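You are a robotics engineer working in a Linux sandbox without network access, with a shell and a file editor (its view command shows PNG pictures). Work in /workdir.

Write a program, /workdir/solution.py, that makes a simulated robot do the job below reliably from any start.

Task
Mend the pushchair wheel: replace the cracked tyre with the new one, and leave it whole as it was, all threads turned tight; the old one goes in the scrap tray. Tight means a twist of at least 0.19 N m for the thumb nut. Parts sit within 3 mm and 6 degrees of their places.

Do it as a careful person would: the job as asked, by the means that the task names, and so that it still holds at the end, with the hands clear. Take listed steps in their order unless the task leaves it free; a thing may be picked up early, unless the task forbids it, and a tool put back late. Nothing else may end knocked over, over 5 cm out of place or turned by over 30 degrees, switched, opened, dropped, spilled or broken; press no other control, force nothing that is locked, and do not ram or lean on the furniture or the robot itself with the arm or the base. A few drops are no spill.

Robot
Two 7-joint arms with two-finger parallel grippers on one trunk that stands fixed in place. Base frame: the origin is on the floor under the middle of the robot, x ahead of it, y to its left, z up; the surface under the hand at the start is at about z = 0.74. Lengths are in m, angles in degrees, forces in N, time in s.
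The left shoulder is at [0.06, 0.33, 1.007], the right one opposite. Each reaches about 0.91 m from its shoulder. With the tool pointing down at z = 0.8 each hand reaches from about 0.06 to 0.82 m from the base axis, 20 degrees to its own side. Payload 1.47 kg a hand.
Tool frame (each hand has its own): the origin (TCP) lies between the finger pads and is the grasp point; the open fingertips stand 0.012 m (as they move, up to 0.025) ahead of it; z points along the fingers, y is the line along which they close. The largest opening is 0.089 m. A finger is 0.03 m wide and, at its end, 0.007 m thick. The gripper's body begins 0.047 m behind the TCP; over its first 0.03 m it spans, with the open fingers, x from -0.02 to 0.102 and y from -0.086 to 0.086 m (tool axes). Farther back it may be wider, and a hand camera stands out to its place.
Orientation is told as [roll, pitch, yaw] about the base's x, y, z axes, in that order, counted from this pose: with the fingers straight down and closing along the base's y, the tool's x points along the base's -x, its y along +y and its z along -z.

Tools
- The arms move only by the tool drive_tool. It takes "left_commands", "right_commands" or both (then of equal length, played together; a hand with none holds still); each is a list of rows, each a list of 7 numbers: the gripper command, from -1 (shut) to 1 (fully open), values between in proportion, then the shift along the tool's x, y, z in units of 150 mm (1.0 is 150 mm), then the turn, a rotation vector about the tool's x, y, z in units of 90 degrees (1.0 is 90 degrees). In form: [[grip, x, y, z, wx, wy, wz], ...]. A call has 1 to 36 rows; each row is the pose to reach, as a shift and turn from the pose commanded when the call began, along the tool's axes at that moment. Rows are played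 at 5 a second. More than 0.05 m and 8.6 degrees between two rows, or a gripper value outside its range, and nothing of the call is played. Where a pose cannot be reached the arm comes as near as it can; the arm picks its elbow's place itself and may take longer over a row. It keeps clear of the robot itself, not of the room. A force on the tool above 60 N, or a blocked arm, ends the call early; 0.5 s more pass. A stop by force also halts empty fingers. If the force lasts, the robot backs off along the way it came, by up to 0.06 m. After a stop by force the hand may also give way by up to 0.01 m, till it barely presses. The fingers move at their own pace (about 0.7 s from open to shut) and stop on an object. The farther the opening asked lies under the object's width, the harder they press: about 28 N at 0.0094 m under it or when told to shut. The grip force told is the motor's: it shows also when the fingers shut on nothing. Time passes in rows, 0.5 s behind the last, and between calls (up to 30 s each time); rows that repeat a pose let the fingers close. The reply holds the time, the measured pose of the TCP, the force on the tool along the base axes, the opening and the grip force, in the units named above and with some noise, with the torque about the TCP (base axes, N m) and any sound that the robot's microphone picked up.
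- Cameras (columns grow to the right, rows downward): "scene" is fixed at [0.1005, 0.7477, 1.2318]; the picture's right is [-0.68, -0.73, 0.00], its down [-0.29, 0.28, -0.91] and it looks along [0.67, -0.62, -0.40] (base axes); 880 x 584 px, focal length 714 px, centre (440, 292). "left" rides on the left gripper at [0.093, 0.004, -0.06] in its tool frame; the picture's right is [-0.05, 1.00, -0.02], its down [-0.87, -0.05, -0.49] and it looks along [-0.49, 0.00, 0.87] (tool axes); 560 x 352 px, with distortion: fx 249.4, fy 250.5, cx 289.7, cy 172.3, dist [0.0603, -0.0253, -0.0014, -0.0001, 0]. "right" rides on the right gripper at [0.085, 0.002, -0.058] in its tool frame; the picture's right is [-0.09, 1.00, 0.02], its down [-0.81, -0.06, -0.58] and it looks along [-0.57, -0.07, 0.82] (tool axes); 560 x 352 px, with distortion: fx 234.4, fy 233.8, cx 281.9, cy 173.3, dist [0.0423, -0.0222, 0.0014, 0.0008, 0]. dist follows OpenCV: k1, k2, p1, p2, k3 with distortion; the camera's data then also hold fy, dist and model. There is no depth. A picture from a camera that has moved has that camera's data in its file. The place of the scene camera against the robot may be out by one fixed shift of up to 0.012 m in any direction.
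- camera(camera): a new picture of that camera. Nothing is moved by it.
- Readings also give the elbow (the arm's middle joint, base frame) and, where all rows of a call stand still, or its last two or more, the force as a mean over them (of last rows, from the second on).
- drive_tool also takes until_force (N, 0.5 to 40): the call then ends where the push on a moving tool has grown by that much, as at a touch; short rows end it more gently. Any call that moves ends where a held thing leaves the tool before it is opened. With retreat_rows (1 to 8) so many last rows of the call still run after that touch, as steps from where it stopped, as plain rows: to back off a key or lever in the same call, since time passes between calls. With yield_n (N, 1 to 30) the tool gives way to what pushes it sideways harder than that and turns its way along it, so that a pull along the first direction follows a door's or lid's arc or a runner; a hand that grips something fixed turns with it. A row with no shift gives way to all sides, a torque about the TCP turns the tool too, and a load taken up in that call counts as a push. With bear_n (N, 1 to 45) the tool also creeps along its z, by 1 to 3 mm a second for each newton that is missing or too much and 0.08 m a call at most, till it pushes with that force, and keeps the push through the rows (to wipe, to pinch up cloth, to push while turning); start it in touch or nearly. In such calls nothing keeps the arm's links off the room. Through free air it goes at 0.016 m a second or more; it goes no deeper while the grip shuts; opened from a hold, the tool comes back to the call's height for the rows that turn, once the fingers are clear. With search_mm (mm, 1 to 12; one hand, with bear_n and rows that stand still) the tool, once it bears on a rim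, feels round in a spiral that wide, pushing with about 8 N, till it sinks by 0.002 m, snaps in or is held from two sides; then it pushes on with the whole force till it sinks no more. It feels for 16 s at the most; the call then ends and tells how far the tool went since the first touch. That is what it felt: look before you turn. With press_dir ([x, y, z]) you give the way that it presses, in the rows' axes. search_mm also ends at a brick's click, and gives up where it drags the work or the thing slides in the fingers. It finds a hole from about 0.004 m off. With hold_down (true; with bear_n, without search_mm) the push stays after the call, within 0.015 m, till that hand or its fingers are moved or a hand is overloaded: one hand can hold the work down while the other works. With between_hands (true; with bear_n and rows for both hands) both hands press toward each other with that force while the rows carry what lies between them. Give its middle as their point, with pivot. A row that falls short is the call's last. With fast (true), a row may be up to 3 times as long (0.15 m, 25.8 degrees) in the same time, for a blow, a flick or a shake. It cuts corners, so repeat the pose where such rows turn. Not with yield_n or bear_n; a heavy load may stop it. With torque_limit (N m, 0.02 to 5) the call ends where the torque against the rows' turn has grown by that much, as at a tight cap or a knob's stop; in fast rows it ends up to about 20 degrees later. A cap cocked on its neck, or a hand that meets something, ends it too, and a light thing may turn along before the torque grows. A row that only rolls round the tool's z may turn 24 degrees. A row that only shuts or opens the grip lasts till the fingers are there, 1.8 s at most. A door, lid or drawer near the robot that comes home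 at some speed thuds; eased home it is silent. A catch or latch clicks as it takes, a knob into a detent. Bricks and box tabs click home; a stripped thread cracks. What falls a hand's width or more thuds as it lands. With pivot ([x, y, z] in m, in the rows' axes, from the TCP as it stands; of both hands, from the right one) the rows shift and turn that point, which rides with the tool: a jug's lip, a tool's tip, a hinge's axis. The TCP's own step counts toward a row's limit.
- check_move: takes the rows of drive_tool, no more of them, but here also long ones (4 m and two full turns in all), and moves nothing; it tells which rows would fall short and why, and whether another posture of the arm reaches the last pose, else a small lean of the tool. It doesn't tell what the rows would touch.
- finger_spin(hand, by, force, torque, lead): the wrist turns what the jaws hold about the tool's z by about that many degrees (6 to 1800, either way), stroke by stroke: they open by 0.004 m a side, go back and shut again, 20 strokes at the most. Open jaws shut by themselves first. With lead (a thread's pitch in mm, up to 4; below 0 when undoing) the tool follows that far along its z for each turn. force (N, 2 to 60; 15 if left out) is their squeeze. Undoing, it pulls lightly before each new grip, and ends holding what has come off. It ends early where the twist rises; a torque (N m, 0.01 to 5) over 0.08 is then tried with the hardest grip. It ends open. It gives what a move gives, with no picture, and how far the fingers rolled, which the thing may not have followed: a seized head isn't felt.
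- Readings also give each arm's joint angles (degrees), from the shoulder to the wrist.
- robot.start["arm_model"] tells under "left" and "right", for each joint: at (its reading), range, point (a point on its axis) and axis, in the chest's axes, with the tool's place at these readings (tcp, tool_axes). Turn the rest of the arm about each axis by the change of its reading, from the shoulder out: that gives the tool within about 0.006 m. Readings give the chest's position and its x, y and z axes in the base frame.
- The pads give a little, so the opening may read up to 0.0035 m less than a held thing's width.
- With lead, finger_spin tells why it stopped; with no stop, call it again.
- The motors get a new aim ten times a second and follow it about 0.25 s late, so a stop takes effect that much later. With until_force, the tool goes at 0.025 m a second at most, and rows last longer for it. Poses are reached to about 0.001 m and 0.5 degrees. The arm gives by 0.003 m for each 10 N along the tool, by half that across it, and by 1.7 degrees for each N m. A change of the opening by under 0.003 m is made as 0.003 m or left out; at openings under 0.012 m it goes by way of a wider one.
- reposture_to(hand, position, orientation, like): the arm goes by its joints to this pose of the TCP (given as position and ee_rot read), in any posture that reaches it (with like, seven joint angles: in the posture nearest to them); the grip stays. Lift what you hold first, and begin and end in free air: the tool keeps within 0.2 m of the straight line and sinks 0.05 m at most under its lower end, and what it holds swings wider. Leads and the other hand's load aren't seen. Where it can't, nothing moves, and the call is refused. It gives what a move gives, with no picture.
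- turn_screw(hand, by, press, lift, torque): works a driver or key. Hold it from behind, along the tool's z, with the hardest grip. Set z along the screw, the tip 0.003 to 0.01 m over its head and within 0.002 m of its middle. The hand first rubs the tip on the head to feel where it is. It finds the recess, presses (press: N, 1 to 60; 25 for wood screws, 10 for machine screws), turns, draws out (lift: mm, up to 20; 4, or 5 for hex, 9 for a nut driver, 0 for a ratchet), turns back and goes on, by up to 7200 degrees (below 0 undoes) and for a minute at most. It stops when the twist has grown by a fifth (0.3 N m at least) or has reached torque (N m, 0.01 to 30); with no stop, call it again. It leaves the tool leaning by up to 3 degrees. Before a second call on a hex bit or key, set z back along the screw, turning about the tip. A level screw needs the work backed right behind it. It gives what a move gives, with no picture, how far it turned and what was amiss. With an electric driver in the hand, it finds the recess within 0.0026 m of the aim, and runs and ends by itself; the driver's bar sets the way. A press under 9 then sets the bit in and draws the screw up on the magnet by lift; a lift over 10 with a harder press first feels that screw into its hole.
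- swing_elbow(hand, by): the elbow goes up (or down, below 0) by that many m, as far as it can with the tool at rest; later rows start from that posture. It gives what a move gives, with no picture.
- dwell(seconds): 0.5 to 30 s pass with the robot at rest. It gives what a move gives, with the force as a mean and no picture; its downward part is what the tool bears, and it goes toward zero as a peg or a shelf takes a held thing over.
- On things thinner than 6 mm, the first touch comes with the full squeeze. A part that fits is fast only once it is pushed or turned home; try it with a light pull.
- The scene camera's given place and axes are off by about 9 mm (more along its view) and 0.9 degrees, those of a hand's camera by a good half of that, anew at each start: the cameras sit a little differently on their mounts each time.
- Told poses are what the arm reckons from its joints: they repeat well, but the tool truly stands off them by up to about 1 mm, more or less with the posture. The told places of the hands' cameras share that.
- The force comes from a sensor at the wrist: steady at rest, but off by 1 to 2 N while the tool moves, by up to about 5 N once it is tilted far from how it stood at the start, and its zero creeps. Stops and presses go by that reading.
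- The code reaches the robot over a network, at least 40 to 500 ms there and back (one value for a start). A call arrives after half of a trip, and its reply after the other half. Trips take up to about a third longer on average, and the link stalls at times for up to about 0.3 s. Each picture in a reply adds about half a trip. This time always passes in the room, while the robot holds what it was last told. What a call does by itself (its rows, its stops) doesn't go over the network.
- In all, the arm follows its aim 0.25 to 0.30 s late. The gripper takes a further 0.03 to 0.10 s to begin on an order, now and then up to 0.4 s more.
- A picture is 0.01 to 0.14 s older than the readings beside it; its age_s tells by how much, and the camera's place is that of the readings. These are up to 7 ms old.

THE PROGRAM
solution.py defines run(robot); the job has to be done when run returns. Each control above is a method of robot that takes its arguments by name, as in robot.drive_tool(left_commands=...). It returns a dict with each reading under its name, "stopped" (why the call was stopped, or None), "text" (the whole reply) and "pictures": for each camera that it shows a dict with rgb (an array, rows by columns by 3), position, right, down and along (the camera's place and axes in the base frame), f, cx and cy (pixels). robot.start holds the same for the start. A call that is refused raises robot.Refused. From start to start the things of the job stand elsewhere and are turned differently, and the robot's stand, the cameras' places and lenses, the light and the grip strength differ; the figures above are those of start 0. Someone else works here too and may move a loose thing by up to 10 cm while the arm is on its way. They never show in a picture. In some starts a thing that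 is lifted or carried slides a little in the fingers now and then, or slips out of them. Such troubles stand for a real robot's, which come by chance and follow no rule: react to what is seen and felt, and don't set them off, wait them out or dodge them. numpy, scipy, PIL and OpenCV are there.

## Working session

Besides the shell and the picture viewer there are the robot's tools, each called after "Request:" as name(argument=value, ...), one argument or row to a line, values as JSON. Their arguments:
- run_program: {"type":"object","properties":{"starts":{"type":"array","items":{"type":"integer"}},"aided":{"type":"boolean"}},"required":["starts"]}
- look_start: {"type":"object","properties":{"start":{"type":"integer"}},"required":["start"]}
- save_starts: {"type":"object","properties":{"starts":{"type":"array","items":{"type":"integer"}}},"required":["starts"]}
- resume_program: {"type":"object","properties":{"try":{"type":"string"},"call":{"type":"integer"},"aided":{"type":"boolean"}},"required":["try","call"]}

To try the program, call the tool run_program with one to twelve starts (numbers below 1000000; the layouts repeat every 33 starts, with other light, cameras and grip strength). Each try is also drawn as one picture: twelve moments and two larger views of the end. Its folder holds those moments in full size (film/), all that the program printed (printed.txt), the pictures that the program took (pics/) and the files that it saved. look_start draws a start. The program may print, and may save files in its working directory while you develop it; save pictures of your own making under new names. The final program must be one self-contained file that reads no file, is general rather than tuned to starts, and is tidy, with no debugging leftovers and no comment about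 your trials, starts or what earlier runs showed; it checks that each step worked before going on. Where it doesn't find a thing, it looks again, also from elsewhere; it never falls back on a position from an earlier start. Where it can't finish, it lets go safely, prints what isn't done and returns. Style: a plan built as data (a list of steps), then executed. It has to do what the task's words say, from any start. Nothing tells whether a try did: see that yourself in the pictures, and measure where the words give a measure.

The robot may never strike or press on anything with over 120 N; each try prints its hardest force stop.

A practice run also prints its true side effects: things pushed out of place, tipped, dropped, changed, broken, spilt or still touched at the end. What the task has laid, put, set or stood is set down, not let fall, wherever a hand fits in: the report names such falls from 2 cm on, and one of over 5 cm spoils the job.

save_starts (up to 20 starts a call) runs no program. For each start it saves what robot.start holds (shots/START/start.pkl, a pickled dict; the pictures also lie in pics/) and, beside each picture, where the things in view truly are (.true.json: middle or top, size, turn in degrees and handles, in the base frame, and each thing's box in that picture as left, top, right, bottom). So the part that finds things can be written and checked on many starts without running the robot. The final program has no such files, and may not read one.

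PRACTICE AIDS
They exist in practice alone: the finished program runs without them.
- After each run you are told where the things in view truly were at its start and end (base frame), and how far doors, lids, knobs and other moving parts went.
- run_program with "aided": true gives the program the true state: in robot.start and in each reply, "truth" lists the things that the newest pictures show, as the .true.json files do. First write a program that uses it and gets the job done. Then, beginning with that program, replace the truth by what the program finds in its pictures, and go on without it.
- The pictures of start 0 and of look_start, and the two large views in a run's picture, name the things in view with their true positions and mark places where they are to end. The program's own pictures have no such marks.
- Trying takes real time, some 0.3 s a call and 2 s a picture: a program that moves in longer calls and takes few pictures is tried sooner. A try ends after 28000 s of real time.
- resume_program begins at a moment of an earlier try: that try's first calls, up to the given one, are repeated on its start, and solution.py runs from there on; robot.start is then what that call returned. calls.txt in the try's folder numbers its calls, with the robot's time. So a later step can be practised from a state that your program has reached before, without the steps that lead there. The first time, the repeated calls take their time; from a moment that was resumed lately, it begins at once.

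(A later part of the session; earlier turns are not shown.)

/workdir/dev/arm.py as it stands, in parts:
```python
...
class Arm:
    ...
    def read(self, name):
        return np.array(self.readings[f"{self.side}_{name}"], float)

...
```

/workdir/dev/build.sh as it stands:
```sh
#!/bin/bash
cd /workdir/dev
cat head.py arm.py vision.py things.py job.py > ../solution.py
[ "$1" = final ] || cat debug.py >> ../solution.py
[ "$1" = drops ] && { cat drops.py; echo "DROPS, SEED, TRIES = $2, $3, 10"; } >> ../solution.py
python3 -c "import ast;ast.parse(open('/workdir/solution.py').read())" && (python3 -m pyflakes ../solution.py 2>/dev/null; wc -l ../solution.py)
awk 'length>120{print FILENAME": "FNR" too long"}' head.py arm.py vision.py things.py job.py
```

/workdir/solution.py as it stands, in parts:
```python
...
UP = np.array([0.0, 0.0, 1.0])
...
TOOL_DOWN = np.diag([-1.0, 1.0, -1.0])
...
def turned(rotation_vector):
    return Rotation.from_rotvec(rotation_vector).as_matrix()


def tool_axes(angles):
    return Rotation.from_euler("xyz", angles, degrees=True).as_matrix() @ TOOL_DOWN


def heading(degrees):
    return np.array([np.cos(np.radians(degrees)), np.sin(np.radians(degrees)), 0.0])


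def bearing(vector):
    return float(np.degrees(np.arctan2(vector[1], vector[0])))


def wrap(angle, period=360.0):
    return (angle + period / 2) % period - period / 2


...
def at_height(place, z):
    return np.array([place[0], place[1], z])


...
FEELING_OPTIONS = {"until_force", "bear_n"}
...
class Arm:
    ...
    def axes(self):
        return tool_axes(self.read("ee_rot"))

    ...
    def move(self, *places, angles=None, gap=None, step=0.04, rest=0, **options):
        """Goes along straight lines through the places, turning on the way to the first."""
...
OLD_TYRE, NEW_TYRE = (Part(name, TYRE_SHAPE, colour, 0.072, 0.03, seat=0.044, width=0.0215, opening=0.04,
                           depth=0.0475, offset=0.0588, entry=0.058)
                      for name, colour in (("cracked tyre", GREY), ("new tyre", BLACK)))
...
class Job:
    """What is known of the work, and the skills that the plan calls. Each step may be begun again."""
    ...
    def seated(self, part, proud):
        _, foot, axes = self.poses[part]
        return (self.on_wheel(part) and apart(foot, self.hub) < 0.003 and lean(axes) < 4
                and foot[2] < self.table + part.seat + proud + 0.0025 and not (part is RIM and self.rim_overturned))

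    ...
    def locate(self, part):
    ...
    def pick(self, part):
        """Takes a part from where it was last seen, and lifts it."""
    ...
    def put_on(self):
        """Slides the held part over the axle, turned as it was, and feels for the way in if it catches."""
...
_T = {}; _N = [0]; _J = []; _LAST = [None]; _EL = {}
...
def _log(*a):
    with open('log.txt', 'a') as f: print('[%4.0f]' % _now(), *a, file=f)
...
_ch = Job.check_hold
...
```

```bash
cd /workdir/dev && for r in 023 024 025 026; do echo "RUN $r"; ./ty $r 5 | cut -c1-330; done
```

```text
RUN 023
45:  [-34.8 -47. 90.8|
47:  [-56.5 -14.8 90.6|
49:  [-54.7 -21.5 90.5|
50:  [-57.4 -14.1 90.5|
51:  [-58.4 -6.7 91.1|
52:  [-56.6 -14.9 90.8|
53:  [-58.8 -1.9 90.9| [ -69.6 -258. 51.3| [ -67.4 -245.2 51.8|
55:  [-58.4 -7.1 91.1|
57:  [-51.9 -26.9 91.1|
59:  [-41.7 -42. 91.4| [-23.6 -53.1 91.3|
60:  [-41.4 -41.6 90.9| [-237.9 -212.2 47.5|
61: 
RUN 024
45:  [-34.9 -47.1 90.8| [ 10.2 -159.1 50.1| [ 22.3 -179.6 49.4| [ -6.3 -150.1 50.8| [-13.3 117.4 52.4|
47:  [-55.5 -14.4 90.7| [-96.6 -71.4 56.2|
49:  [-53.2 -21. 90.6| [-58.4 -1.4 90.5| [-41. 85.6 84.5|
50: 
53:  [-58.7 -2. 90.6| [ -65.5 -120.9 69.1| ['left hand out of reach, approached as far as the arm can: row 1 (row 1: the arm is stretched; short by 0.018 m and 0.0 degrees)'] p [ -69.9 -164.8 127.6]  F [ 0.5 -0.2 -1.8] gap 23.5| [ -76.6 -158.5 43.7|
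55:  [-58.2 -6.9 91.1|
60:  [-39.7 -40.6 91.5| [-51.5 19. 98.4|
61:  [-52.3 -25.2 91.3| [-57.4 -5.5 91.6| [-39.7 -42.6 91.1| [ -3.2 -163.2 65.5|
RUN 025
47:  [-41. -40.3 90.4| [] p [-35.7 -34.1 117.4]  F [-0.1 0.3 -0.4] gap 22.6| [ -45.3 -154. 64.8| [] p [ -43. -179.1 71.4]  F [-1.2 1.5 3.5] gap 24.1|
49:  [-49.4 -29.9 90.4| ["stopped in row 6  p [-49.6 -30.3 100.3]  F [-0.7 -0.3 -0.6] gap 21.3| [-56.8 -11. 90.6| ["stopped in row 9  p [-56. -11.1 108. ]  F [-0.5 -0.9 -0.9] gap 22.0| [-36.3 -45.2 90.5|
50:  [-55.7 16.5 90.8| [] p [-49.4 15.1 117.3]  F [ 0.2 0. -1. ] gap 22.4| [-48.9 -11.7 101.6| [] p [-44.8 18. 125.5]  F [ 0. -0.3 -0.9] gap 24.5|
55:  [-40.8 40.5 91.6| [] p [-36. 35.2 118. ]  F [ 0.5 0.3 -0.1] gap 19.7| [-48.1 -12.6 100.8| [-52.3 4.6 101.5| [-51.6 6.3 99. |
59:  [-40.9 41.1 91.2| [] p [-36.9 36.2 117.9]  F [-0.4 0.4 -0.9] gap 20.1| [-52.1 1.9 99.7| [] p [-40.9 -23.2 126.7]  F [-0.5 0.4 -0.9] gap 24.4|
60:  [-13.6 -55.9 91.2| [] p [-12.3 -48.6 117.7]  F [ 0.2 -0.4 -0.7] gap 22.4| [-40.6 72.1 98.8|
RUN 026
45:  [-56. -13.1 90.8| ["stopped in row 7  p [-55.9 -13. 90.8]  F [-0.7 0.1 0.1] gap 22.1| [] p [-50.3 -11.8 130.7]  F [-0.2 0.1 -1.3] gap 22.1| [-56. 89.4 74.9| ['right hand out of reach, approached as far as the arm can: row 24 (row 24: the arm is stretched; short by 0.005 m and 0.0 degrees)'] p [-54.8 145.8 79.2]  F [-0.1 -0.
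49:  [-11.2 57.1 90.3| ["stopped in row 7  p [-11. 56.6 91.7]  F [-0.2 0.4 0.4] gap 21.3| ["stopped in row 11  p [-11.5 56.5 105.4]  F [-0.9 2.1 -1.2] gap 21.3| [-50.7 27.3 90.8| ["stopped in row 6  p [-50.6 27. 90.8]  F [-0.9 -0.1 0.3] gap 20.9|
53:  [-38.4 43.7 90.8| ["stopped in row 8  p [-37.4 42.6 91.8]  F [-0.2 0.4 0.1] gap 22.8| [] p [-33.9 38.8 132.9]  F [ 0.7 -0.3 -1.9] gap 22.8| [ -66.7 -103.7 77.6| [] p [ -72.2 -150. 79.4]  F [ 0.7 0. -2. ] gap 24.7|
57: 
59:  [-56. 15.3 91.3| ["stopped in row 8  p [-55.3 14.8 92.4]  F [-0.7 -0.1 0. ] gap 20.5| ["stopped in row 10  p [-55.4 12.9 105.5]  F [-4.2 -1.7 -3.2] gap 20.5| [-55.3 -15.8 91.6| ["stopped in row 8  p [-55. -15.5 92.5]  F [-1.2 0.4 0.2] gap 19.5|
61: 
```

```bash
cd /workdir/dev && ./lg 026_start59 "== put the cracked" 50 230; ls ../runs | tail -8; ls ../runs/026_start59 | head -20
```

```text
[ 542] == put the cracked tyre in the scrap tray
[ 544] v051 tray True 0.98 [-75.3 266.9 0. ] [ 0.5 -1.2]
[ 548] v052 spot_standing cracked tyre True 0.87 [ 0.8 -0.2 43.8] lean 0.7 err [-0.5 0.8 -0.7] tilt 0 yaw -88.0 
[ 548] roomiest cracked tyre [-56. 15.3 91.3] [ 0. 0. -122.9]
[ 555] feel False rel [ 0.1 -0.2 -0.3] h 108.1 F [-0.2 0.1 0.1] gap 39.9
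[ 556] v053 spot_standing cracked tyre True 0.76 [ 0.5 -0.3 44.3] lean 0.4 err [-0.7 0.7 -0.2] tilt 0 yaw -88.0 
[ 558] v053 between cracked tyre 0.73
[ 561] drive_tool ['until_force'] ["stopped in row 8 (right hand): the force on the tool changed by as much as was asked; the commanded pose now lies on the row's line, as far along as the tool got"] p [-55.3 14.8 92.4] yaw -105 F
[ 564] drive_tool ['until_force'] ["stopped in row 10 (right hand): the force on the tool changed by as much as was asked; the commanded pose now lies on the row's line, as far along as the tool got"] p [-55.4 12.9 105.5] yaw -105
[ 568] TROUBLE the cracked tyre caught on something ['scrap', 'take', 'pick_with', 'pick']
[ 568] == lift the hand clear
[ 569] == put the cracked tyre in the scrap tray
[ 573] v054 tray True 0.99 [-75.3 266.6 0. ] [ 0.5 -1.6]
[ 576] v055 spot_standing cracked tyre True 0.89 [ 1.6 -0.9 44.1] lean 0.7 err [-0.7 1.1 -0.5] tilt 0 yaw -90.0 
[ 576] roomiest cracked tyre [-55.3 -15.8 91.6] [ 0. 0. -90.]
[ 582] feel False rel [-0.5 -0.3 -0.3] h 108.3 F [-0.4 0. 0.3] gap 39.9
[ 583] v056 spot_standing cracked tyre True 0.82 [ 1.3 -1.2 44.4] lean 0.3 err [-1. 0.7 -0.2] tilt 0 yaw -90.0 
[ 585] v056 between cracked tyre 0.41
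[ 588] drive_tool ['until_force'] ["stopped in row 8 (right hand): the force on the tool changed by as much as was asked; the commanded pose now lies on the row's line, as far along as the tool got"] p [-55. -15.5 92.5] yaw -75 F 
[ 590] drive_tool ['until_force'] ["stopped in row 6 (right hand): the force on the tool changed by as much as was asked; the commanded pose now lies on the row's line, as far along as the tool got"] p [-56.3 -15.4 98.2] yaw -75 F
[ 594] TROUBLE the cracked tyre caught on something ['scrap', 'take', 'pick_with', 'pick']
[ 594] == lift the hand clear
[ 595] == put the cracked tyre in the scrap tray
[ 598] v057 tray True 0.99 [-75.4 266.9 0. ] [ 0.4 -1.2]
[ 601] v058 spot_standing cracked tyre True 0.86 [ 0.9 -1.7 44. ] lean 0.8 err [-0.5 0.3 -0.6] tilt 0 yaw -89.0 
[ 601] roomiest cracked tyre [-55.8 13.9 91.5] [ -0. 0. -302.9]
[ 614] feel False rel [-0.1 -0. -0. ] h 108.5 F [-0.5 0. 0. ] gap 40.3
[ 614] v059 spot_standing cracked tyre True 0.73 [ 0.6 -1.3 44.1] lean 0.6 err [-0.6 0.7 -0.4] tilt 0 yaw -89.0 
[ 617] v059 between cracked tyre 0.50
[ 620] drive_tool ['until_force'] ["stopped in row 6 (right hand): the force on the tool changed by as much as was asked; the commanded pose now lies on the row's line, as far along as the tool got"] p [-55.6 14.4 91.4] yaw -285 F
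[ 623] drive_tool ['until_force'] ["stopped in row 12 (right hand): the force on the tool changed by as much as was asked; the commanded pose now lies on the row's line, as far along as the tool got"] p [-55.2 14.2 108.6] yaw -285
[ 627] TROUBLE the cracked tyre caught on something ['scrap', 'take', 'pick_with', 'pick']
[ 627] == lift the hand clear
[ 628] == put the cracked tyre in the scrap tray
[ 636] v060 tray True 0.99 [-75.4 266.8 0. ] [ 0.4 -1.4]
[ 640] v061 spot_standing cracked tyre True 0.89 [ 1.6 -0.8 44. ] lean 0.8 err [-0.7 0.2 -0.6] tilt 0 yaw -88.0 
[ 640] roomiest cracked tyre [-55.3 -15.7 91.5] [ -0. 0. -270.]
[ 641] swing
[ 652] feel False rel [-0.5 -0.2 -0.2] h 108.3 F [-0.5 0.1 -0.1] gap 39.9
[ 653] v062 spot_standing cracked tyre True 0.62 [ 1.3 -0.6 44.5] lean 0.9 err [-0.9 0.5 -0.1] tilt 0 yaw -88.0 
[ 656] v062 between cracked tyre 0.49
[ 658] drive_tool ['until_force'] ["stopped in row 6 (right hand): the force on the tool changed by as much as was asked; the commanded pose now lies on the row's line, as far along as the tool got"] p [-55.2 -15.2 92.3] yaw -255 
[ 661] drive_tool ['until_force'] ["stopped in row 9 (right hand): the force on the tool changed by as much as was asked; the commanded pose now lies on the row's line, as far along as the tool got"] p [-54.2 -15.1 104.7] yaw -255
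[ 665] TROUBLE the cracked tyre caught on something ['scrap', 'take', 'pick_with', 'pick']
[ 665] == lift the hand clear
[ 666] == put the cracked tyre in the scrap tray
[ 667] swing
[ 675] v063 tray True 0.99 [-75.5 266.7 0. ] [ 0.3 -1.4]
[ 679] v064 spot_standing cracked tyre True 0.89 [-0.9 0.2 43.9] lean 0.8 err [-1.2 0.3 -0.7] tilt 0 yaw -89.0 
[ 679] roomiest cracked tyre [ 55.8 -15.2 91.4] [ 0. 0. -117.5]
025_start59
025_start60
026_start45
026_start49
026_start53
026_start57
026_start59
026_start61
calls.txt
film
film.png
log.txt
map.png
pics
printed.txt
solution.py
v000_survey.pkl
v001_survey.pkl
v002_calibrate.pkl
v003_calibrate.pkl
v004_calibrate.pkl
v005_calibrate.pkl
v006_calibrate.pkl
v007_calibrate.pkl
v008_locate.pkl
v009_reach_for.pkl
v010_check_hold.pkl
v011_locate.pkl
```

```bash
cd /workdir/dev && for d in ../runs/0{19,20,21,22,23,24,25,26}_*; do n=$(sed -n '/== put the cracked/,/hold cracked/p' $d/log.txt | grep -c "caught\|did not arrive"); g=$(grep -m1 "hold cracked" $d/log.txt | sed 's/.*True//; s/err.*//; s/  */ /g'); g2=$(grep -m1 "hold new tyre" $d/log.txt | sed 's/.*lean//; s/err.*//; s/  */ /g'); echo "${d##*/} jams $n |$g| new $g2"; done; cat crops.py; python3 - <<'E'
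import json,glob
f=sorted(glob.glob('/workdir/shots/*/pics/*scene*.true.json'))[0]
print(open(f).read()[:2500])
E
```

```text
019_start0 jams 0 | 0.76/0.76 [ 0.6 58.5 46.5] lean [-1.2 0.4] gap 21.6 | new  [0.6 0.4] gap 21.6 
019_start1 jams 0 | 0.78/0.78 [-0.1 58.1 47.1] lean [-0.2 0.6] gap 22.0 | new  [0.1 0.5] gap 22.3 
019_start10 jams 0 | 0.82/0.82 [-0.5 58.5 47.5] lean [-0.5 0.9] gap 22.4 | new  [-0.6 0.6] gap 21.9 
019_start11 jams 0 | 0.76/0.78 [ 0.8 58.1 45.9] lean [-1.4 0.2] gap 21.6 | new  [0.1 0.3] gap 23.2 
019_start21 jams 0 | 0.46/0.67 [ 0.8 58.8 44.7] lean [-3.6 0.6] gap 20.8 | new  [ 2.9 -0.3] gap 21.3 
019_start3 jams 0 | 0.84/0.84 [ 0.7 58.9 45.4] lean [-2.4 -0.2] gap 20.9 | new  [-0. 0.5] gap 21.6 
019_start5 jams 0 | 0.78/0.83 [-0.1 58.6 47.2] lean [-0.1 0.9] gap 22.9 | new  [0.1 0.5] gap 23.6 
019_start9 jams 7 | 0.34/0.75 [-0.6 58.9 43.7] lean [-5.4 1. ] gap 19.5 | new 
020_start12 jams 0 | 0.39/0.75 [-1.6 58.6 45.8] lean [-2.9 -0.5] gap 20.8 | new  [-0.8 -2.4] gap 22.1 
020_start14 jams 0 | 0.44/0.80 [ 3.2 59.1 43.9] lean [-3.2 1.9] gap 20.0 | new  [3.6 0.3] gap 20.5 
020_start15 jams 2 | 0.44/0.79 [ 0.2 59.3 44.4] lean [-3.3 0.3] gap 21.6 | new  [-3.7 0.3] gap 21.1 
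020_start16 jams 0 | 0.62/0.62 [ 1.6 58.2 46.6] lean [-1. 0.8] gap 19.5 | new  [0.2 0.9] gap 22.2 
020_start17 jams 1 | 0.69/0.77 [ 0.6 58.4 45.5] lean [-1.8 1.2] gap 21.1 | new  [-1.1 0.5] gap 21.1 
020_start18 jams 0 | 0.79/0.80 [ 0.9 58.5 47.1] lean [-1.2 0.5] gap 21.1 | new 
020_start19 jams 0 || new 
020_start20 jams 9 | 0.77/0.77 [ 0.7 58.8 46.2] lean [-1.7 0.9] gap 21.6 | new 
021_start15 jams 4 | 0.43/0.77 [ 0. 59.4 43.9] lean [-3.7 0.8] gap 21.6 | new  [-4. 0.3] gap 22.0 
021_start22 jams 0 | 0.70/0.70 [-0.2 58.3 47.3] lean [-0.1 0.6] gap 22.4 | new  [-0. 0.] gap 23.7 
021_start23 jams 0 || new 
021_start24 jams 0 | 0.68/0.68 [ 0.5 58.4 46.6] lean [-0.3 0.3] gap 22.7 | new  [ 0.3 -0.1] gap 21.5 
021_start26 jams 0 | 0.49/0.77 [ 0. 59.2 43.2] lean [-4.8 0.7] gap 20.8 | new  [-3.4 0.2] gap 20.8 
021_start27 jams 0 | 0.77/0.77 [-0.1 58.8 46.9] lean [-1. 0.8] gap 22.9 | new  [-0.1 0.4] gap 22.9 
021_start28 jams 0 || new 
021_start9 jams 0 || new 
022_start15 jams 0 | 0.46/0.80 [-0.1 59.2 44.8] lean [-3.7 0.8] gap 20.9 | new  [3.5 0.8] gap 20.9 
022_start23 jams 0 | 0.46/0.50 [-0.5 57.9 47.7] lean [0.1 0.7] gap 20.3 | new  [3.7 0.3] gap 20.6 
022_start29 jams 0 | 0.84/0.84 [ 0.6 58.6 46.7] lean [-0.5 0.9] gap 21.9 | new  [-1.3 0.4] gap 22.4 
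022_start3 jams 0 | 0.77/0.79 [ 0.9 58.5 46.1] lean [-1.6 0.6] gap 21.1 | new  [-4.1 0.4] gap 20.4 
022_start30 jams 0 | 0.80/0.80 [ 0.8 58.4 46.8] lean [-0.3 1.4] gap 22.1 | new  [0.2 0.4] gap 22.1 
022_start31 jams 0 | 0.79/0.79 [ 0.3 58.8 46.4] lean [-1.9 -0.1] gap 21.1 | new  [4.2 0.6] gap 22.0 
022_start32 jams 0 | 0.80/0.80 [ 0.3 58.2 47. ] lean [-1.4 0.4] gap 21.3 | new  [-4. 1.2] gap 21.6 
022_start9 jams 0 | 0.29/0.74 [ 0. 59.3 41.6] lean [-6. 2.1] gap 20.8 | new  [5.7 0.1] gap 20.8 
023_start45 jams 0 | 0.70/0.72 [ 0.3 58.9 46.1] lean [-0.8 1.2] gap 21.2 | new  [-1.3 0.6] gap 22.1 
023_start47 jams 0 | 0.67/0.78 [ 1.1 59.6 46.1] lean [-2.1 -0.2] gap 21.8 | new  [-0. 0.2] gap 21.8 
023_start49 jams 0 | 0.50/0.74 [ 0.2 58.3 44.6] lean [-2.8 0.8] gap 20.9 | new  [-3.7 -0.9] gap 20.5 
023_start50 jams 0 | 0.74/0.74 [ 0.2 58.6 46. ] lean [-0. 0.4] gap 22.8 | new  [0.4 0.1] gap 22.4 
023_start51 jams 0 | 0.74/0.74 [ 0.5 59. 46.2] lean [-0.8 1. ] gap 22.4 | new  [-0.3 0.3] gap 22.7 
023_start52 jams 0 | 0.65/0.66 [ 0.9 58.4 47.3] lean [-0.2 0.6] gap 21.8 | new  [-2.4 1. ] gap 21.5 
023_start53 jams 0 | 0.77/0.77 [ 1. 58.2 47.1] lean [-0.2 1. ] gap 22.3 | new  [0.4 0.6] gap 21.6 
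023_start55 jams 0 | 0.39/0.79 [ 0.8 59.5 43.5] lean [-4.7 0.1] gap 21.2 | new  [4.2 0.5] gap 20.9 
023_start57 jams 0 | 0.63/0.81 [ 0.3 58.3 47.7] lean [-0.5 0. ] gap 22.8 | new  [-0.2 0.2] gap 21.6 
023_start59 jams 1 | 0.19/0.84 [-9.4 59.5 44.7] lean [ -6.2 -12. ] gap 16.8 | new  [-4.9 -0.1] gap 21.1 
023_start60 jams 0 | 0.79/0.82 [-0.4 59.3 45.5] lean [-2. -0.1] gap 22.1 | new 
023_start61 jams 0 || new 
024_start45 jams 0 | 0.69/0.73 [ 0.5 58.3 46.8] lean [-0.5 1.1] gap 21.2 | new 
024_start47 jams 0 | 0.74/0.74 [ 0.6 59.5 46.3] lean [-1.2 0.1] gap 22.9 | new  [0.1 0. ] gap 21.8 
024_start49 jams 1 | 0.32/0.88 [-3.4 59.7 44.1] lean [-4.8 -6.1] gap 19.8 | new  [-3.1 -0.2] gap 21.3 
024_start50 jams 0 || new 
024_start53 jams 2 | 0.74/0.77 [ 0.2 58.8 47.7] lean [-0.2 0.6] gap 22.1 | new  [0.2 0.7] gap 23.3 
024_start55 jams 0 | 0.38/0.83 [ 0.7 59.1 43.4] lean [-5.4 0.4] gap 20.3 | new  [9.1 0.4] gap 19.7 
024_start60 jams 0 | 0.80/0.80 [ 0.1 58.4 46.4] lean [-0.7 0.1] gap 22.4 | new  [ 0. -0.1] gap 23.1 
024_start61 jams 2 | 0.37/0.79 [-1.9 58.2 43.2] lean [-7.1 -5.1] gap 17.9 | new  [2.5 0.2] gap 20.7 
025_start47 jams 0 | 0.68/0.69 [ 0.5 59.2 46.9] lean [-0.9 0.2] gap 22.6 | new  [3.6 0.2] gap 21.8 
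025_start49 jams 6 | 0.72/0.72 [ 1.4 58.3 46.3] lean [-2.2 3. ] gap 20.9 | new 
025_start50 jams 0 | 0.71/0.71 [ 0.2 58.5 46.6] lean [-0.5 0.4] gap 22.4 | new  [0. 0.1] gap 22.4 
025_start55 jams 0 | 0.33/0.77 [-0.7 58.6 44.1] lean [-4.9 0.4] gap 19.7 | new  [4.9 1.6] gap 20.3 
025_start59 jams 0 | 0.34/0.77 [-0.6 58.8 43. ] lean [-5.2 0. ] gap 20.1 | new  [-4.9 -0.2] gap 20.5 
025_start60 jams 0 | 0.78/0.78 [ 0.8 58.6 47. ] lean [-0. 0.4] gap 22.4 | new  [-0.1 -0.1] gap 22.9 
026_start45 jams 2 | 0.67/0.75 [-1. 59.3 46.8] lean [-1. -0.5] gap 22.1 | new  [-1.3 0.5] gap 22.1 
026_start49 jams 1 | 0.45/0.73 [ 1.5 58.9 43.2] lean [-3.2 0.4] gap 20.9 | new  [-3.2 -0.2] gap 21.7 
026_start53 jams 1 | 0.67/0.77 [ 0. 58.2 46.7] lean [0.2 0.4] gap 22.8 | new  [0.3 0.5] gap 23.3 
026_start57 jams 0 || new 
026_start59 jams 4 | 0.48/0.70 [ -1. -59.1 44.2] lean [ 4.5 -0.3] gap 19.5 | new  [-4.8 0.4] gap 20.8 
026_start61 jams 20 || new 
import sys; sys.path.insert(0,'/workdir/dev'); from tv import *
import re
def crop(f,c,half=0.035,size=166,label=''):
    v=ld(f); v.remount(v.d['mount'])
    if isinstance(c,str): c=np.array(v.d['truth'][c]['centre'])
    elif np.abs(c).max()>3: c=v.d['hub']+np.array(c)/1000
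    p=v.project(c); r=max(4,int(half*v.picture['f']/np.linalg.norm(c-v.position)))
    im=cv2.getRectSubPix(v.rgb.astype(np.uint8),(2*r,2*r),tuple(map(float,p))); im=cv2.resize(im,(size,size),interpolation=cv2.INTER_CUBIC)
    cv2.putText(im,label or re.sub(r'.*start(\d+)/v(\d+).*',r'\1:\2',f),(2,12),0,0.4,(255,255,0)); return im
def F(run,n): return glob.glob('/workdir/runs/%s/v%03d_*'%(run,n))[0]
{"time_s": 0.0, "things": [{"name": "new tyre", "centre": [0.57, 0.428, 0.755], "size": [0.144, 0.144, 0.03], "yaw": 1.0, "tilt": 0, "foot_top_z": [0.74, 0.77], "box": [268, 432, 416, 541]}, {"name": "outer rim", "centre": [0.648, 0.264, 0.816], "size": [0.11, 0.11, 0.032], "yaw": -79.0, "tilt": 0, "foot_top_z": [0.8, 0.832], "box": [366, 324, 460, 371]}, {"name": "hub cap", "centre": [0.648, 0.264, 0.853], "size": [0.04, 0.04, 0.036], "yaw": -79.0, "tilt": 0, "foot_top_z": [0.835, 0.871], "box": [394, 298, 430, 340]}, {"name": "cracked tyre", "centre": [0.648, 0.264, 0.799], "size": [0.144, 0.144, 0.03], "yaw": -79.0, "tilt": 0, "foot_top_z": [0.784, 0.814], "box": [352, 324, 474, 398]}, {"name": "scrap", "top": [0.689, 0.015, 0.744], "size": [0.194, 0.194], "yaw": -80.0}, {"name": "scrap tray", "centre": [0.689, 0.015, 0.754], "size": [0.2, 0.2, 0.028], "yaw": -80.0, "tilt": 0, "foot_top_z": [0.74, 0.768], "box": [430, 273, 610, 369]}]}
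```

```bash
cd /workdir/dev && cat > xty.py <<'E'

# ---------------------------------------------------------------- practice only: ways to lift the tyre
_wf0 = Job.work_free; _S = ['A']
FEELING_OPTIONS.add('yield_n')
def _rolled(arm, inward, by, pivot_depth):
    R = turned(np.radians(by) * np.cross(inward, UP))
    ax = tool_axes(arm.aim_angles); piv = arm.aim + pivot_depth * ax[:, 2]
    ang = Rotation.from_matrix(R @ ax @ TOOL_DOWN).as_euler('xyz', degrees=True); ang[2] = arm.yaw + wrap(ang[2] - arm.yaw)
    return piv + R @ (arm.aim - piv), ang
def _wf(self, part):
    if not (part.offset and self.seated(part, 0.0)): return _wf0(self, part)
    arm = self.arm; foot = self.poses[part].foot; inward = heading(bearing(foot - arm.aim)); s = _S[0]; p0 = arm.place; g0 = arm.gap; tr = []
    f0 = arm.read('contact_force')
    def note(): tr.append('%.1f/%.1f:%.0f,%.0f' % ((arm.place - p0) @ inward * 1000, (arm.place - p0)[2] * 1000, (arm.read('contact_force')) @ inward, arm.read('contact_force')[2]))
    note(); ok = True
    if s == 'A': ok = _wf0(self, part)
    elif s == 'S':
        for k in range(9):
            ok = not arm.move(arm.aim + 0.003 * UP, until_force=10); note()
            if not ok: break
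    elif s == 'C': ok = not arm.move(arm.aim + 0.03 * UP, step=0.001, yield_n=2, until_force=10)
    elif s == 'D':
        ok = not arm.move(arm.aim + 0.017 * UP, step=0.001, bear_n=3, press_dir=[float(v) for v in inward @ arm.axes]); note()
        ok = ok and not arm.move(arm.aim + 0.02 * UP, step=0.003, until_force=10)
    elif s == 'E':
        p, ang = _rolled(arm, inward, 3, 0.03)
        ok = not arm.move(p + 0.002 * UP + 0.0005 * inward, p + 0.014 * UP + 0.001 * inward, p + 0.03 * UP + 0.006 * inward, angles=ang, step=0.002, until_force=10)
    elif s == 'P':
        p, ang = _rolled(arm, inward, np.interp(arm.gap, [0.0195, 0.0225], [6, 1]), 0.025)
        ok = not arm.move(p + 0.002 * UP + 0.0005 * inward, p + 0.014 * UP + 0.001 * inward, p + 0.03 * UP + 0.006 * inward, angles=ang, step=0.002, until_force=10)
    elif s == 'F': ok = not arm.move(arm.aim + 0.032 * UP + 0.009 * inward, step=0.002, until_force=25)
    elif s == 'B':
        for k in range(7):
            arm.move(arm.aim + 0.003 * inward, step=0.0005, until_force=3)
            ok = not arm.move(arm.aim + 0.003 * UP, step=0.002, until_force=10); note()
            if not ok: break
    note()
    if ok: ok = not arm.move(at_height(arm.aim, p0[2] + 0.04), step=0.003, until_force=10)
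    r = _ch(self); x, y, z = TOOL_DOWN @ self.hold.axes[:, 2]
    t = _T.get('inner rim')
    _log('TRIAL', s, 'ok' if ok else 'JAM', 'gap %.1f>%.1f' % (g0 * 1000, arm.gap * 1000), 'lean', np.degrees([y, np.arctan2(x, z)]), ' '.join(tr), 'rim', t and (round((t['centre'][2] - self.table) * 1000), t['tilt']))
    return ok
Job.work_free = _wf
def trial(job, s):
    _S[0] = s
    if not job.hold:
        job.locate(OLD_TYRE)
        try: job.pick(OLD_TYRE)
        except Trouble as e:
            if 'caught' in str(e): return
            raise
    job.put_on()
PLAN = PLAN[:8] + [('trial', trial, s) for s in 'SCDEPFBA' * 2]
TRIES = 3
E
./build.sh && cat xty.py >> ../solution.py
```

```text
1548 ../solution.py
```

Request:
run_program(
  starts=[49,59,61,9,15,55,50,53],
  aided=true,
)

```text
start 49: the program ran to its end; ended at 1070 s after 550 calls; force stops 0; side effects: none; picture: runs/027_start49/film.png
truly, at the start (base frame, m): new tyre middle [0.655, -0.006, 0.751], turned -115.0 degrees; outer rim middle [0.625, 0.243, 0.812], turned -81.0 degrees; hub cap middle [0.625, 0.243, 0.849], turned -81.0 degrees; cracked tyre middle [0.625, 0.243, 0.795], turned -81.0 degrees; scrap top [0.603, 0.462, 0.74], turned -85.0 degrees; scrap tray middle [0.603, 0.462, 0.75], turned -85.0 degrees
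truly, at the end (base frame, m): inner rim middle [0.626, 0.243, 0.785], turned -59.0 degrees; new tyre middle [0.655, -0.006, 0.751], turned -115.0 degrees; outer rim middle [0.415, 0.121, 0.752], turned -102.0 degrees; axle spacer middle [0.476, 0.322, 0.741], turned -93.0 degrees; thumb nut middle [0.536, 0.112, 0.743], turned 83.0 degrees; hub cap middle [0.466, 0.241, 0.755], turned -56.0 degrees; cracked tyre middle [0.626, 0.243, 0.795], turned -58.0 degrees; scrap top [0.603, 0.462, 0.74], turned -85.0 degrees; scrap tray middle [0.603, 0.462, 0.75], turned -85.0 degrees; wheel leaflet middle [0.962, 0.241, 0.869], turned -77.0 degrees
The wheel is mended, and the cracked tyre lies in the scrap tray.

start 59: the program ran to its end; ended at 1172 s after 561 calls; force stops 0; side effects: none; picture: runs/027_start59/film.png
truly, at the start (base frame, m): inner rim middle [0.675, -0.169, 0.783], turned -88.0 degrees; new tyre middle [0.702, -0.42, 0.749], turned -152.0 degrees; outer rim middle [0.675, -0.169, 0.81], turned -88.0 degrees; hub cap middle [0.675, -0.169, 0.847], turned -88.0 degrees; cracked tyre middle [0.675, -0.169, 0.793], turned -88.0 degrees; scrap top [0.598, 0.1, 0.738], turned -89.0 degrees; scrap tray middle [0.598, 0.1, 0.748], turned -89.0 degrees
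truly, at the end (base frame, m): inner rim middle [0.675, -0.169, 0.783], turned -98.0 degrees; new tyre middle [0.702, -0.42, 0.749], turned -152.0 degrees; outer rim middle [0.411, -0.164, 0.75], turned -77.0 degrees; axle spacer middle [0.521, -0.124, 0.739], turned -78.0 degrees; thumb nut middle [0.521, -0.215, 0.741], turned 111.0 degrees; hub cap middle [0.592, -0.308, 0.752], turned 68.0 degrees; cracked tyre middle [0.675, -0.169, 0.793], turned 16.0 degrees; scrap top [0.598, 0.1, 0.738], turned -89.0 degrees; wheel leaflet middle [0.959, -0.072, 0.867], turned -87.0 degrees; scrap tray middle [0.598, 0.1, 0.748], turned -89.0 degrees
The wheel is mended, and the cracked tyre lies in the scrap tray.

start 61: the program ran to its end; ended at 1103 s after 533 calls; force stops 0; side effects: none; picture: runs/027_start61/film.png
truly, at the start (base frame, m): new tyre middle [0.455, 0.457, 0.765], turned -34.0 degrees; outer rim middle [0.637, 0.284, 0.826], turned -77.0 degrees; hub cap middle [0.637, 0.284, 0.862], turned -77.0 degrees; cracked tyre middle [0.637, 0.284, 0.809], turned -77.0 degrees; scrap top [0.654, 0.004, 0.754], turned -79.0 degrees; scrap tray middle [0.654, 0.004, 0.764], turned -79.0 degrees
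truly, at the end (base frame, m): inner rim middle [0.637, 0.284, 0.799], turned -80.0 degrees; new tyre middle [0.455, 0.457, 0.765], turned -34.0 degrees; outer rim middle [0.439, 0.142, 0.766], turned -100.0 degrees; axle spacer middle [0.558, 0.143, 0.755], turned 87.0 degrees; thumb nut middle [0.618, 0.443, 0.757], turned -71.0 degrees; hub cap middle [0.479, 0.263, 0.768], turned -52.0 degrees; cracked tyre middle [0.637, 0.283, 0.809], turned -98.0 degrees; scrap top [0.654, 0.004, 0.754], turned -79.0 degrees; scrap tray middle [0.654, 0.004, 0.764], turned -79.0 degrees; wheel leaflet middle [0.935, 0.235, 0.882], turned -65.0 degrees
Trying to take the spacer off: the spacer has slipped out of the fingers
Trying to trial: the cracked tyre has slipped out of the fingers
Trying to trial: the cracked tyre has slipped out of the fingers
The wheel is mended, and the cracked tyre lies in the scrap tray.

start 9: the program ran to its end; ended at 1322 s after 594 calls; force stops 0; side effects: none; picture: runs/027_start9/film.png
truly, at the start (base frame, m): new tyre middle [0.597, 0.356, 0.752], turned -148.0 degrees; outer rim middle [0.622, 0.228, 0.813], turned -85.0 degrees; hub cap middle [0.622, 0.228, 0.85], turned -85.0 degrees; cracked tyre middle [0.622, 0.228, 0.796], turned -85.0 degrees; scrap top [0.688, -0.066, 0.741], turned -98.0 degrees
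truly, at the end (base frame, m): inner rim middle [0.622, 0.228, 0.786], turned -75.0 degrees; new tyre middle [0.597, 0.356, 0.752], turned -148.0 degrees; outer rim middle [0.398, 0.089, 0.753], turned -111.0 degrees; axle spacer middle [0.467, 0.27, 0.742], turned -76.0 degrees; thumb nut middle [0.467, 0.189, 0.744], turned -7.0 degrees; hub cap middle [0.528, 0.101, 0.755], turned 79.0 degrees; cracked tyre middle [0.622, 0.228, 0.796], turned -113.0 degrees; scrap top [0.688, -0.066, 0.741], turned -98.0 degrees; scrap tray middle [0.688, -0.066, 0.751], turned -98.0 degrees; wheel leaflet middle [0.927, 0.128, 0.87], turned -82.0 degrees
Trying to unscrew the thumb nut: the left arm did not arrive: stopped in row 5 (left hand): the held thing left the tool; the commanded pose is now the measured one
The wheel is mended, and the cracked tyre lies in the scrap tray.

start 15: the program ran to its end; ended at 1323 s after 569 calls; force stops 0; side effects: none; picture: runs/027_start15/film.png
truly, at the start (base frame, m): new tyre middle [0.592, 0.326, 0.762], turned -85.0 degrees; outer rim middle [0.644, 0.146, 0.823], turned -85.0 degrees; hub cap middle [0.644, 0.146, 0.86], turned -85.0 degrees; cracked tyre middle [0.644, 0.146, 0.806], turned -85.0 degrees; scrap top [0.636, -0.054, 0.751], turned -111.0 degrees; scrap tray middle [0.636, -0.054, 0.761], turned -111.0 degrees
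truly, at the end (base frame, m): inner rim middle [0.644, 0.146, 0.796], turned -91.0 degrees; new tyre middle [0.592, 0.326, 0.762], turned -85.0 degrees; outer rim middle [0.427, -0.019, 0.763], turned -111.0 degrees; axle spacer middle [0.455, 0.131, 0.752], turned -140.0 degrees; thumb nut middle [0.498, 0.081, 0.754], turned -123.0 degrees; hub cap middle [0.488, 0.182, 0.765], turned -67.0 degrees; cracked tyre middle [0.645, 0.147, 0.806], turned 24.0 degrees; scrap top [0.636, -0.054, 0.751], turned -111.0 degrees; scrap tray middle [0.636, -0.054, 0.761], turned -111.0 degrees; wheel leaflet middle [0.976, 0.159, 0.88], turned -80.0 degrees
Trying to take the spacer off: the left arm did not arrive: stopped in row 8 (left hand): the held thing left the tool; the commanded pose is now the measured one
The wheel is mended, and the cracked tyre lies in the scrap tray.

start 55: the program ran to its end; ended at 1354 s after 585 calls; force stops 0; side effects: none; picture: runs/027_start55/film.png
truly, at the start (base frame, m): new tyre middle [0.524, 0.265, 0.764], turned -76.0 degrees; outer rim middle [0.651, 0.073, 0.825], turned -85.0 degrees; hub cap middle [0.651, 0.073, 0.862], turned -85.0 degrees; cracked tyre middle [0.651, 0.073, 0.808], turned -85.0 degrees; scrap top [0.613, -0.151, 0.753], turned -129.0 degrees; scrap tray middle [0.613, -0.151, 0.763], turned -129.0 degrees
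truly, at the end (base frame, m): inner rim middle [0.651, 0.072, 0.798], turned -85.0 degrees; new tyre middle [0.524, 0.265, 0.764], turned -76.0 degrees; outer rim middle [0.384, 0.033, 0.765], turned -104.0 degrees; axle spacer middle [0.653, 0.224, 0.754], turned -61.0 degrees; thumb nut middle [0.504, 0.012, 0.756], turned -118.0 degrees; hub cap middle [0.494, 0.103, 0.767], turned -58.0 degrees; cracked tyre middle [0.651, 0.072, 0.808], turned 60.0 degrees; scrap top [0.613, -0.151, 0.753], turned -129.0 degrees; wheel leaflet middle [0.923, 0.216, 0.882], turned -76.0 degrees; scrap tray middle [0.613, -0.151, 0.763], turned -129.0 degrees
The wheel is mended, and the cracked tyre lies in the scrap tray.

start 50: the program ran to its end; ended at 1253 s after 547 calls; force stops 0; side effects: none; picture: runs/027_start50/film.png
truly, at the start (base frame, m): new tyre middle [0.637, 0.371, 0.76], turned -25.0 degrees; outer rim middle [0.635, 0.159, 0.821], turned -92.0 degrees; hub cap middle [0.635, 0.159, 0.858], turned -92.0 degrees; cracked tyre middle [0.635, 0.159, 0.804], turned -92.0 degrees; scrap top [0.649, -0.067, 0.749], turned -73.0 degrees
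truly, at the end (base frame, m): inner rim middle [0.635, 0.159, 0.794], turned -93.0 degrees; new tyre middle [0.637, 0.371, 0.76], turned -25.0 degrees; outer rim middle [0.39, 0.118, 0.761], turned -108.0 degrees; axle spacer middle [0.53, 0.279, 0.75], turned -82.0 degrees; thumb nut middle [0.48, 0.198, 0.752], turned -180.0 degrees; hub cap middle [0.51, 0.06, 0.764], turned 63.0 degrees; cracked tyre middle [0.635, 0.158, 0.804], turned -86.0 degrees; scrap top [0.649, -0.067, 0.749], turned -73.0 degrees; scrap tray middle [0.649, -0.067, 0.759], turned -73.0 degrees; wheel leaflet middle [0.91, 0.214, 0.878], turned -92.0 degrees
The wheel is mended, and the cracked tyre lies in the scrap tray.

start 53: the program ran to its end; ended at 1210 s after 561 calls; force stops 0; side effects: none; picture: runs/027_start53/film.png
truly, at the start (base frame, m): new tyre middle [0.702, 0.378, 0.756], turned -63.0 degrees; outer rim middle [0.695, 0.116, 0.817], turned -94.0 degrees; hub cap middle [0.695, 0.116, 0.854], turned -94.0 degrees; cracked tyre middle [0.695, 0.116, 0.8], turned -94.0 degrees; scrap top [0.661, -0.085, 0.745], turned -90.0 degrees; scrap tray middle [0.661, -0.085, 0.755], turned -90.0 degrees
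truly, at the end (base frame, m): inner rim middle [0.694, 0.116, 0.79], turned -97.0 degrees; new tyre middle [0.702, 0.378, 0.756], turned -63.0 degrees; outer rim middle [0.457, -0.042, 0.757], turned -125.0 degrees; axle spacer middle [0.529, 0.057, 0.746], turned -96.0 degrees; thumb nut middle [0.632, 0.242, 0.748], turned 88.0 degrees; hub cap middle [0.538, 0.146, 0.759], turned -77.0 degrees; cracked tyre middle [0.694, 0.114, 0.8], turned -7.0 degrees; scrap top [0.661, -0.085, 0.745], turned -90.0 degrees; wheel leaflet middle [0.954, 0.064, 0.873], turned -96.0 degrees; scrap tray middle [0.661, -0.085, 0.755], turned -90.0 degrees
Trying to unscrew the thumb nut: the left arm did not arrive: stopped in row 8 (left hand): the held thing left the tool; the commanded pose is now the measured one
The wheel is mended, and the cracked tyre lies in the scrap tray.
```

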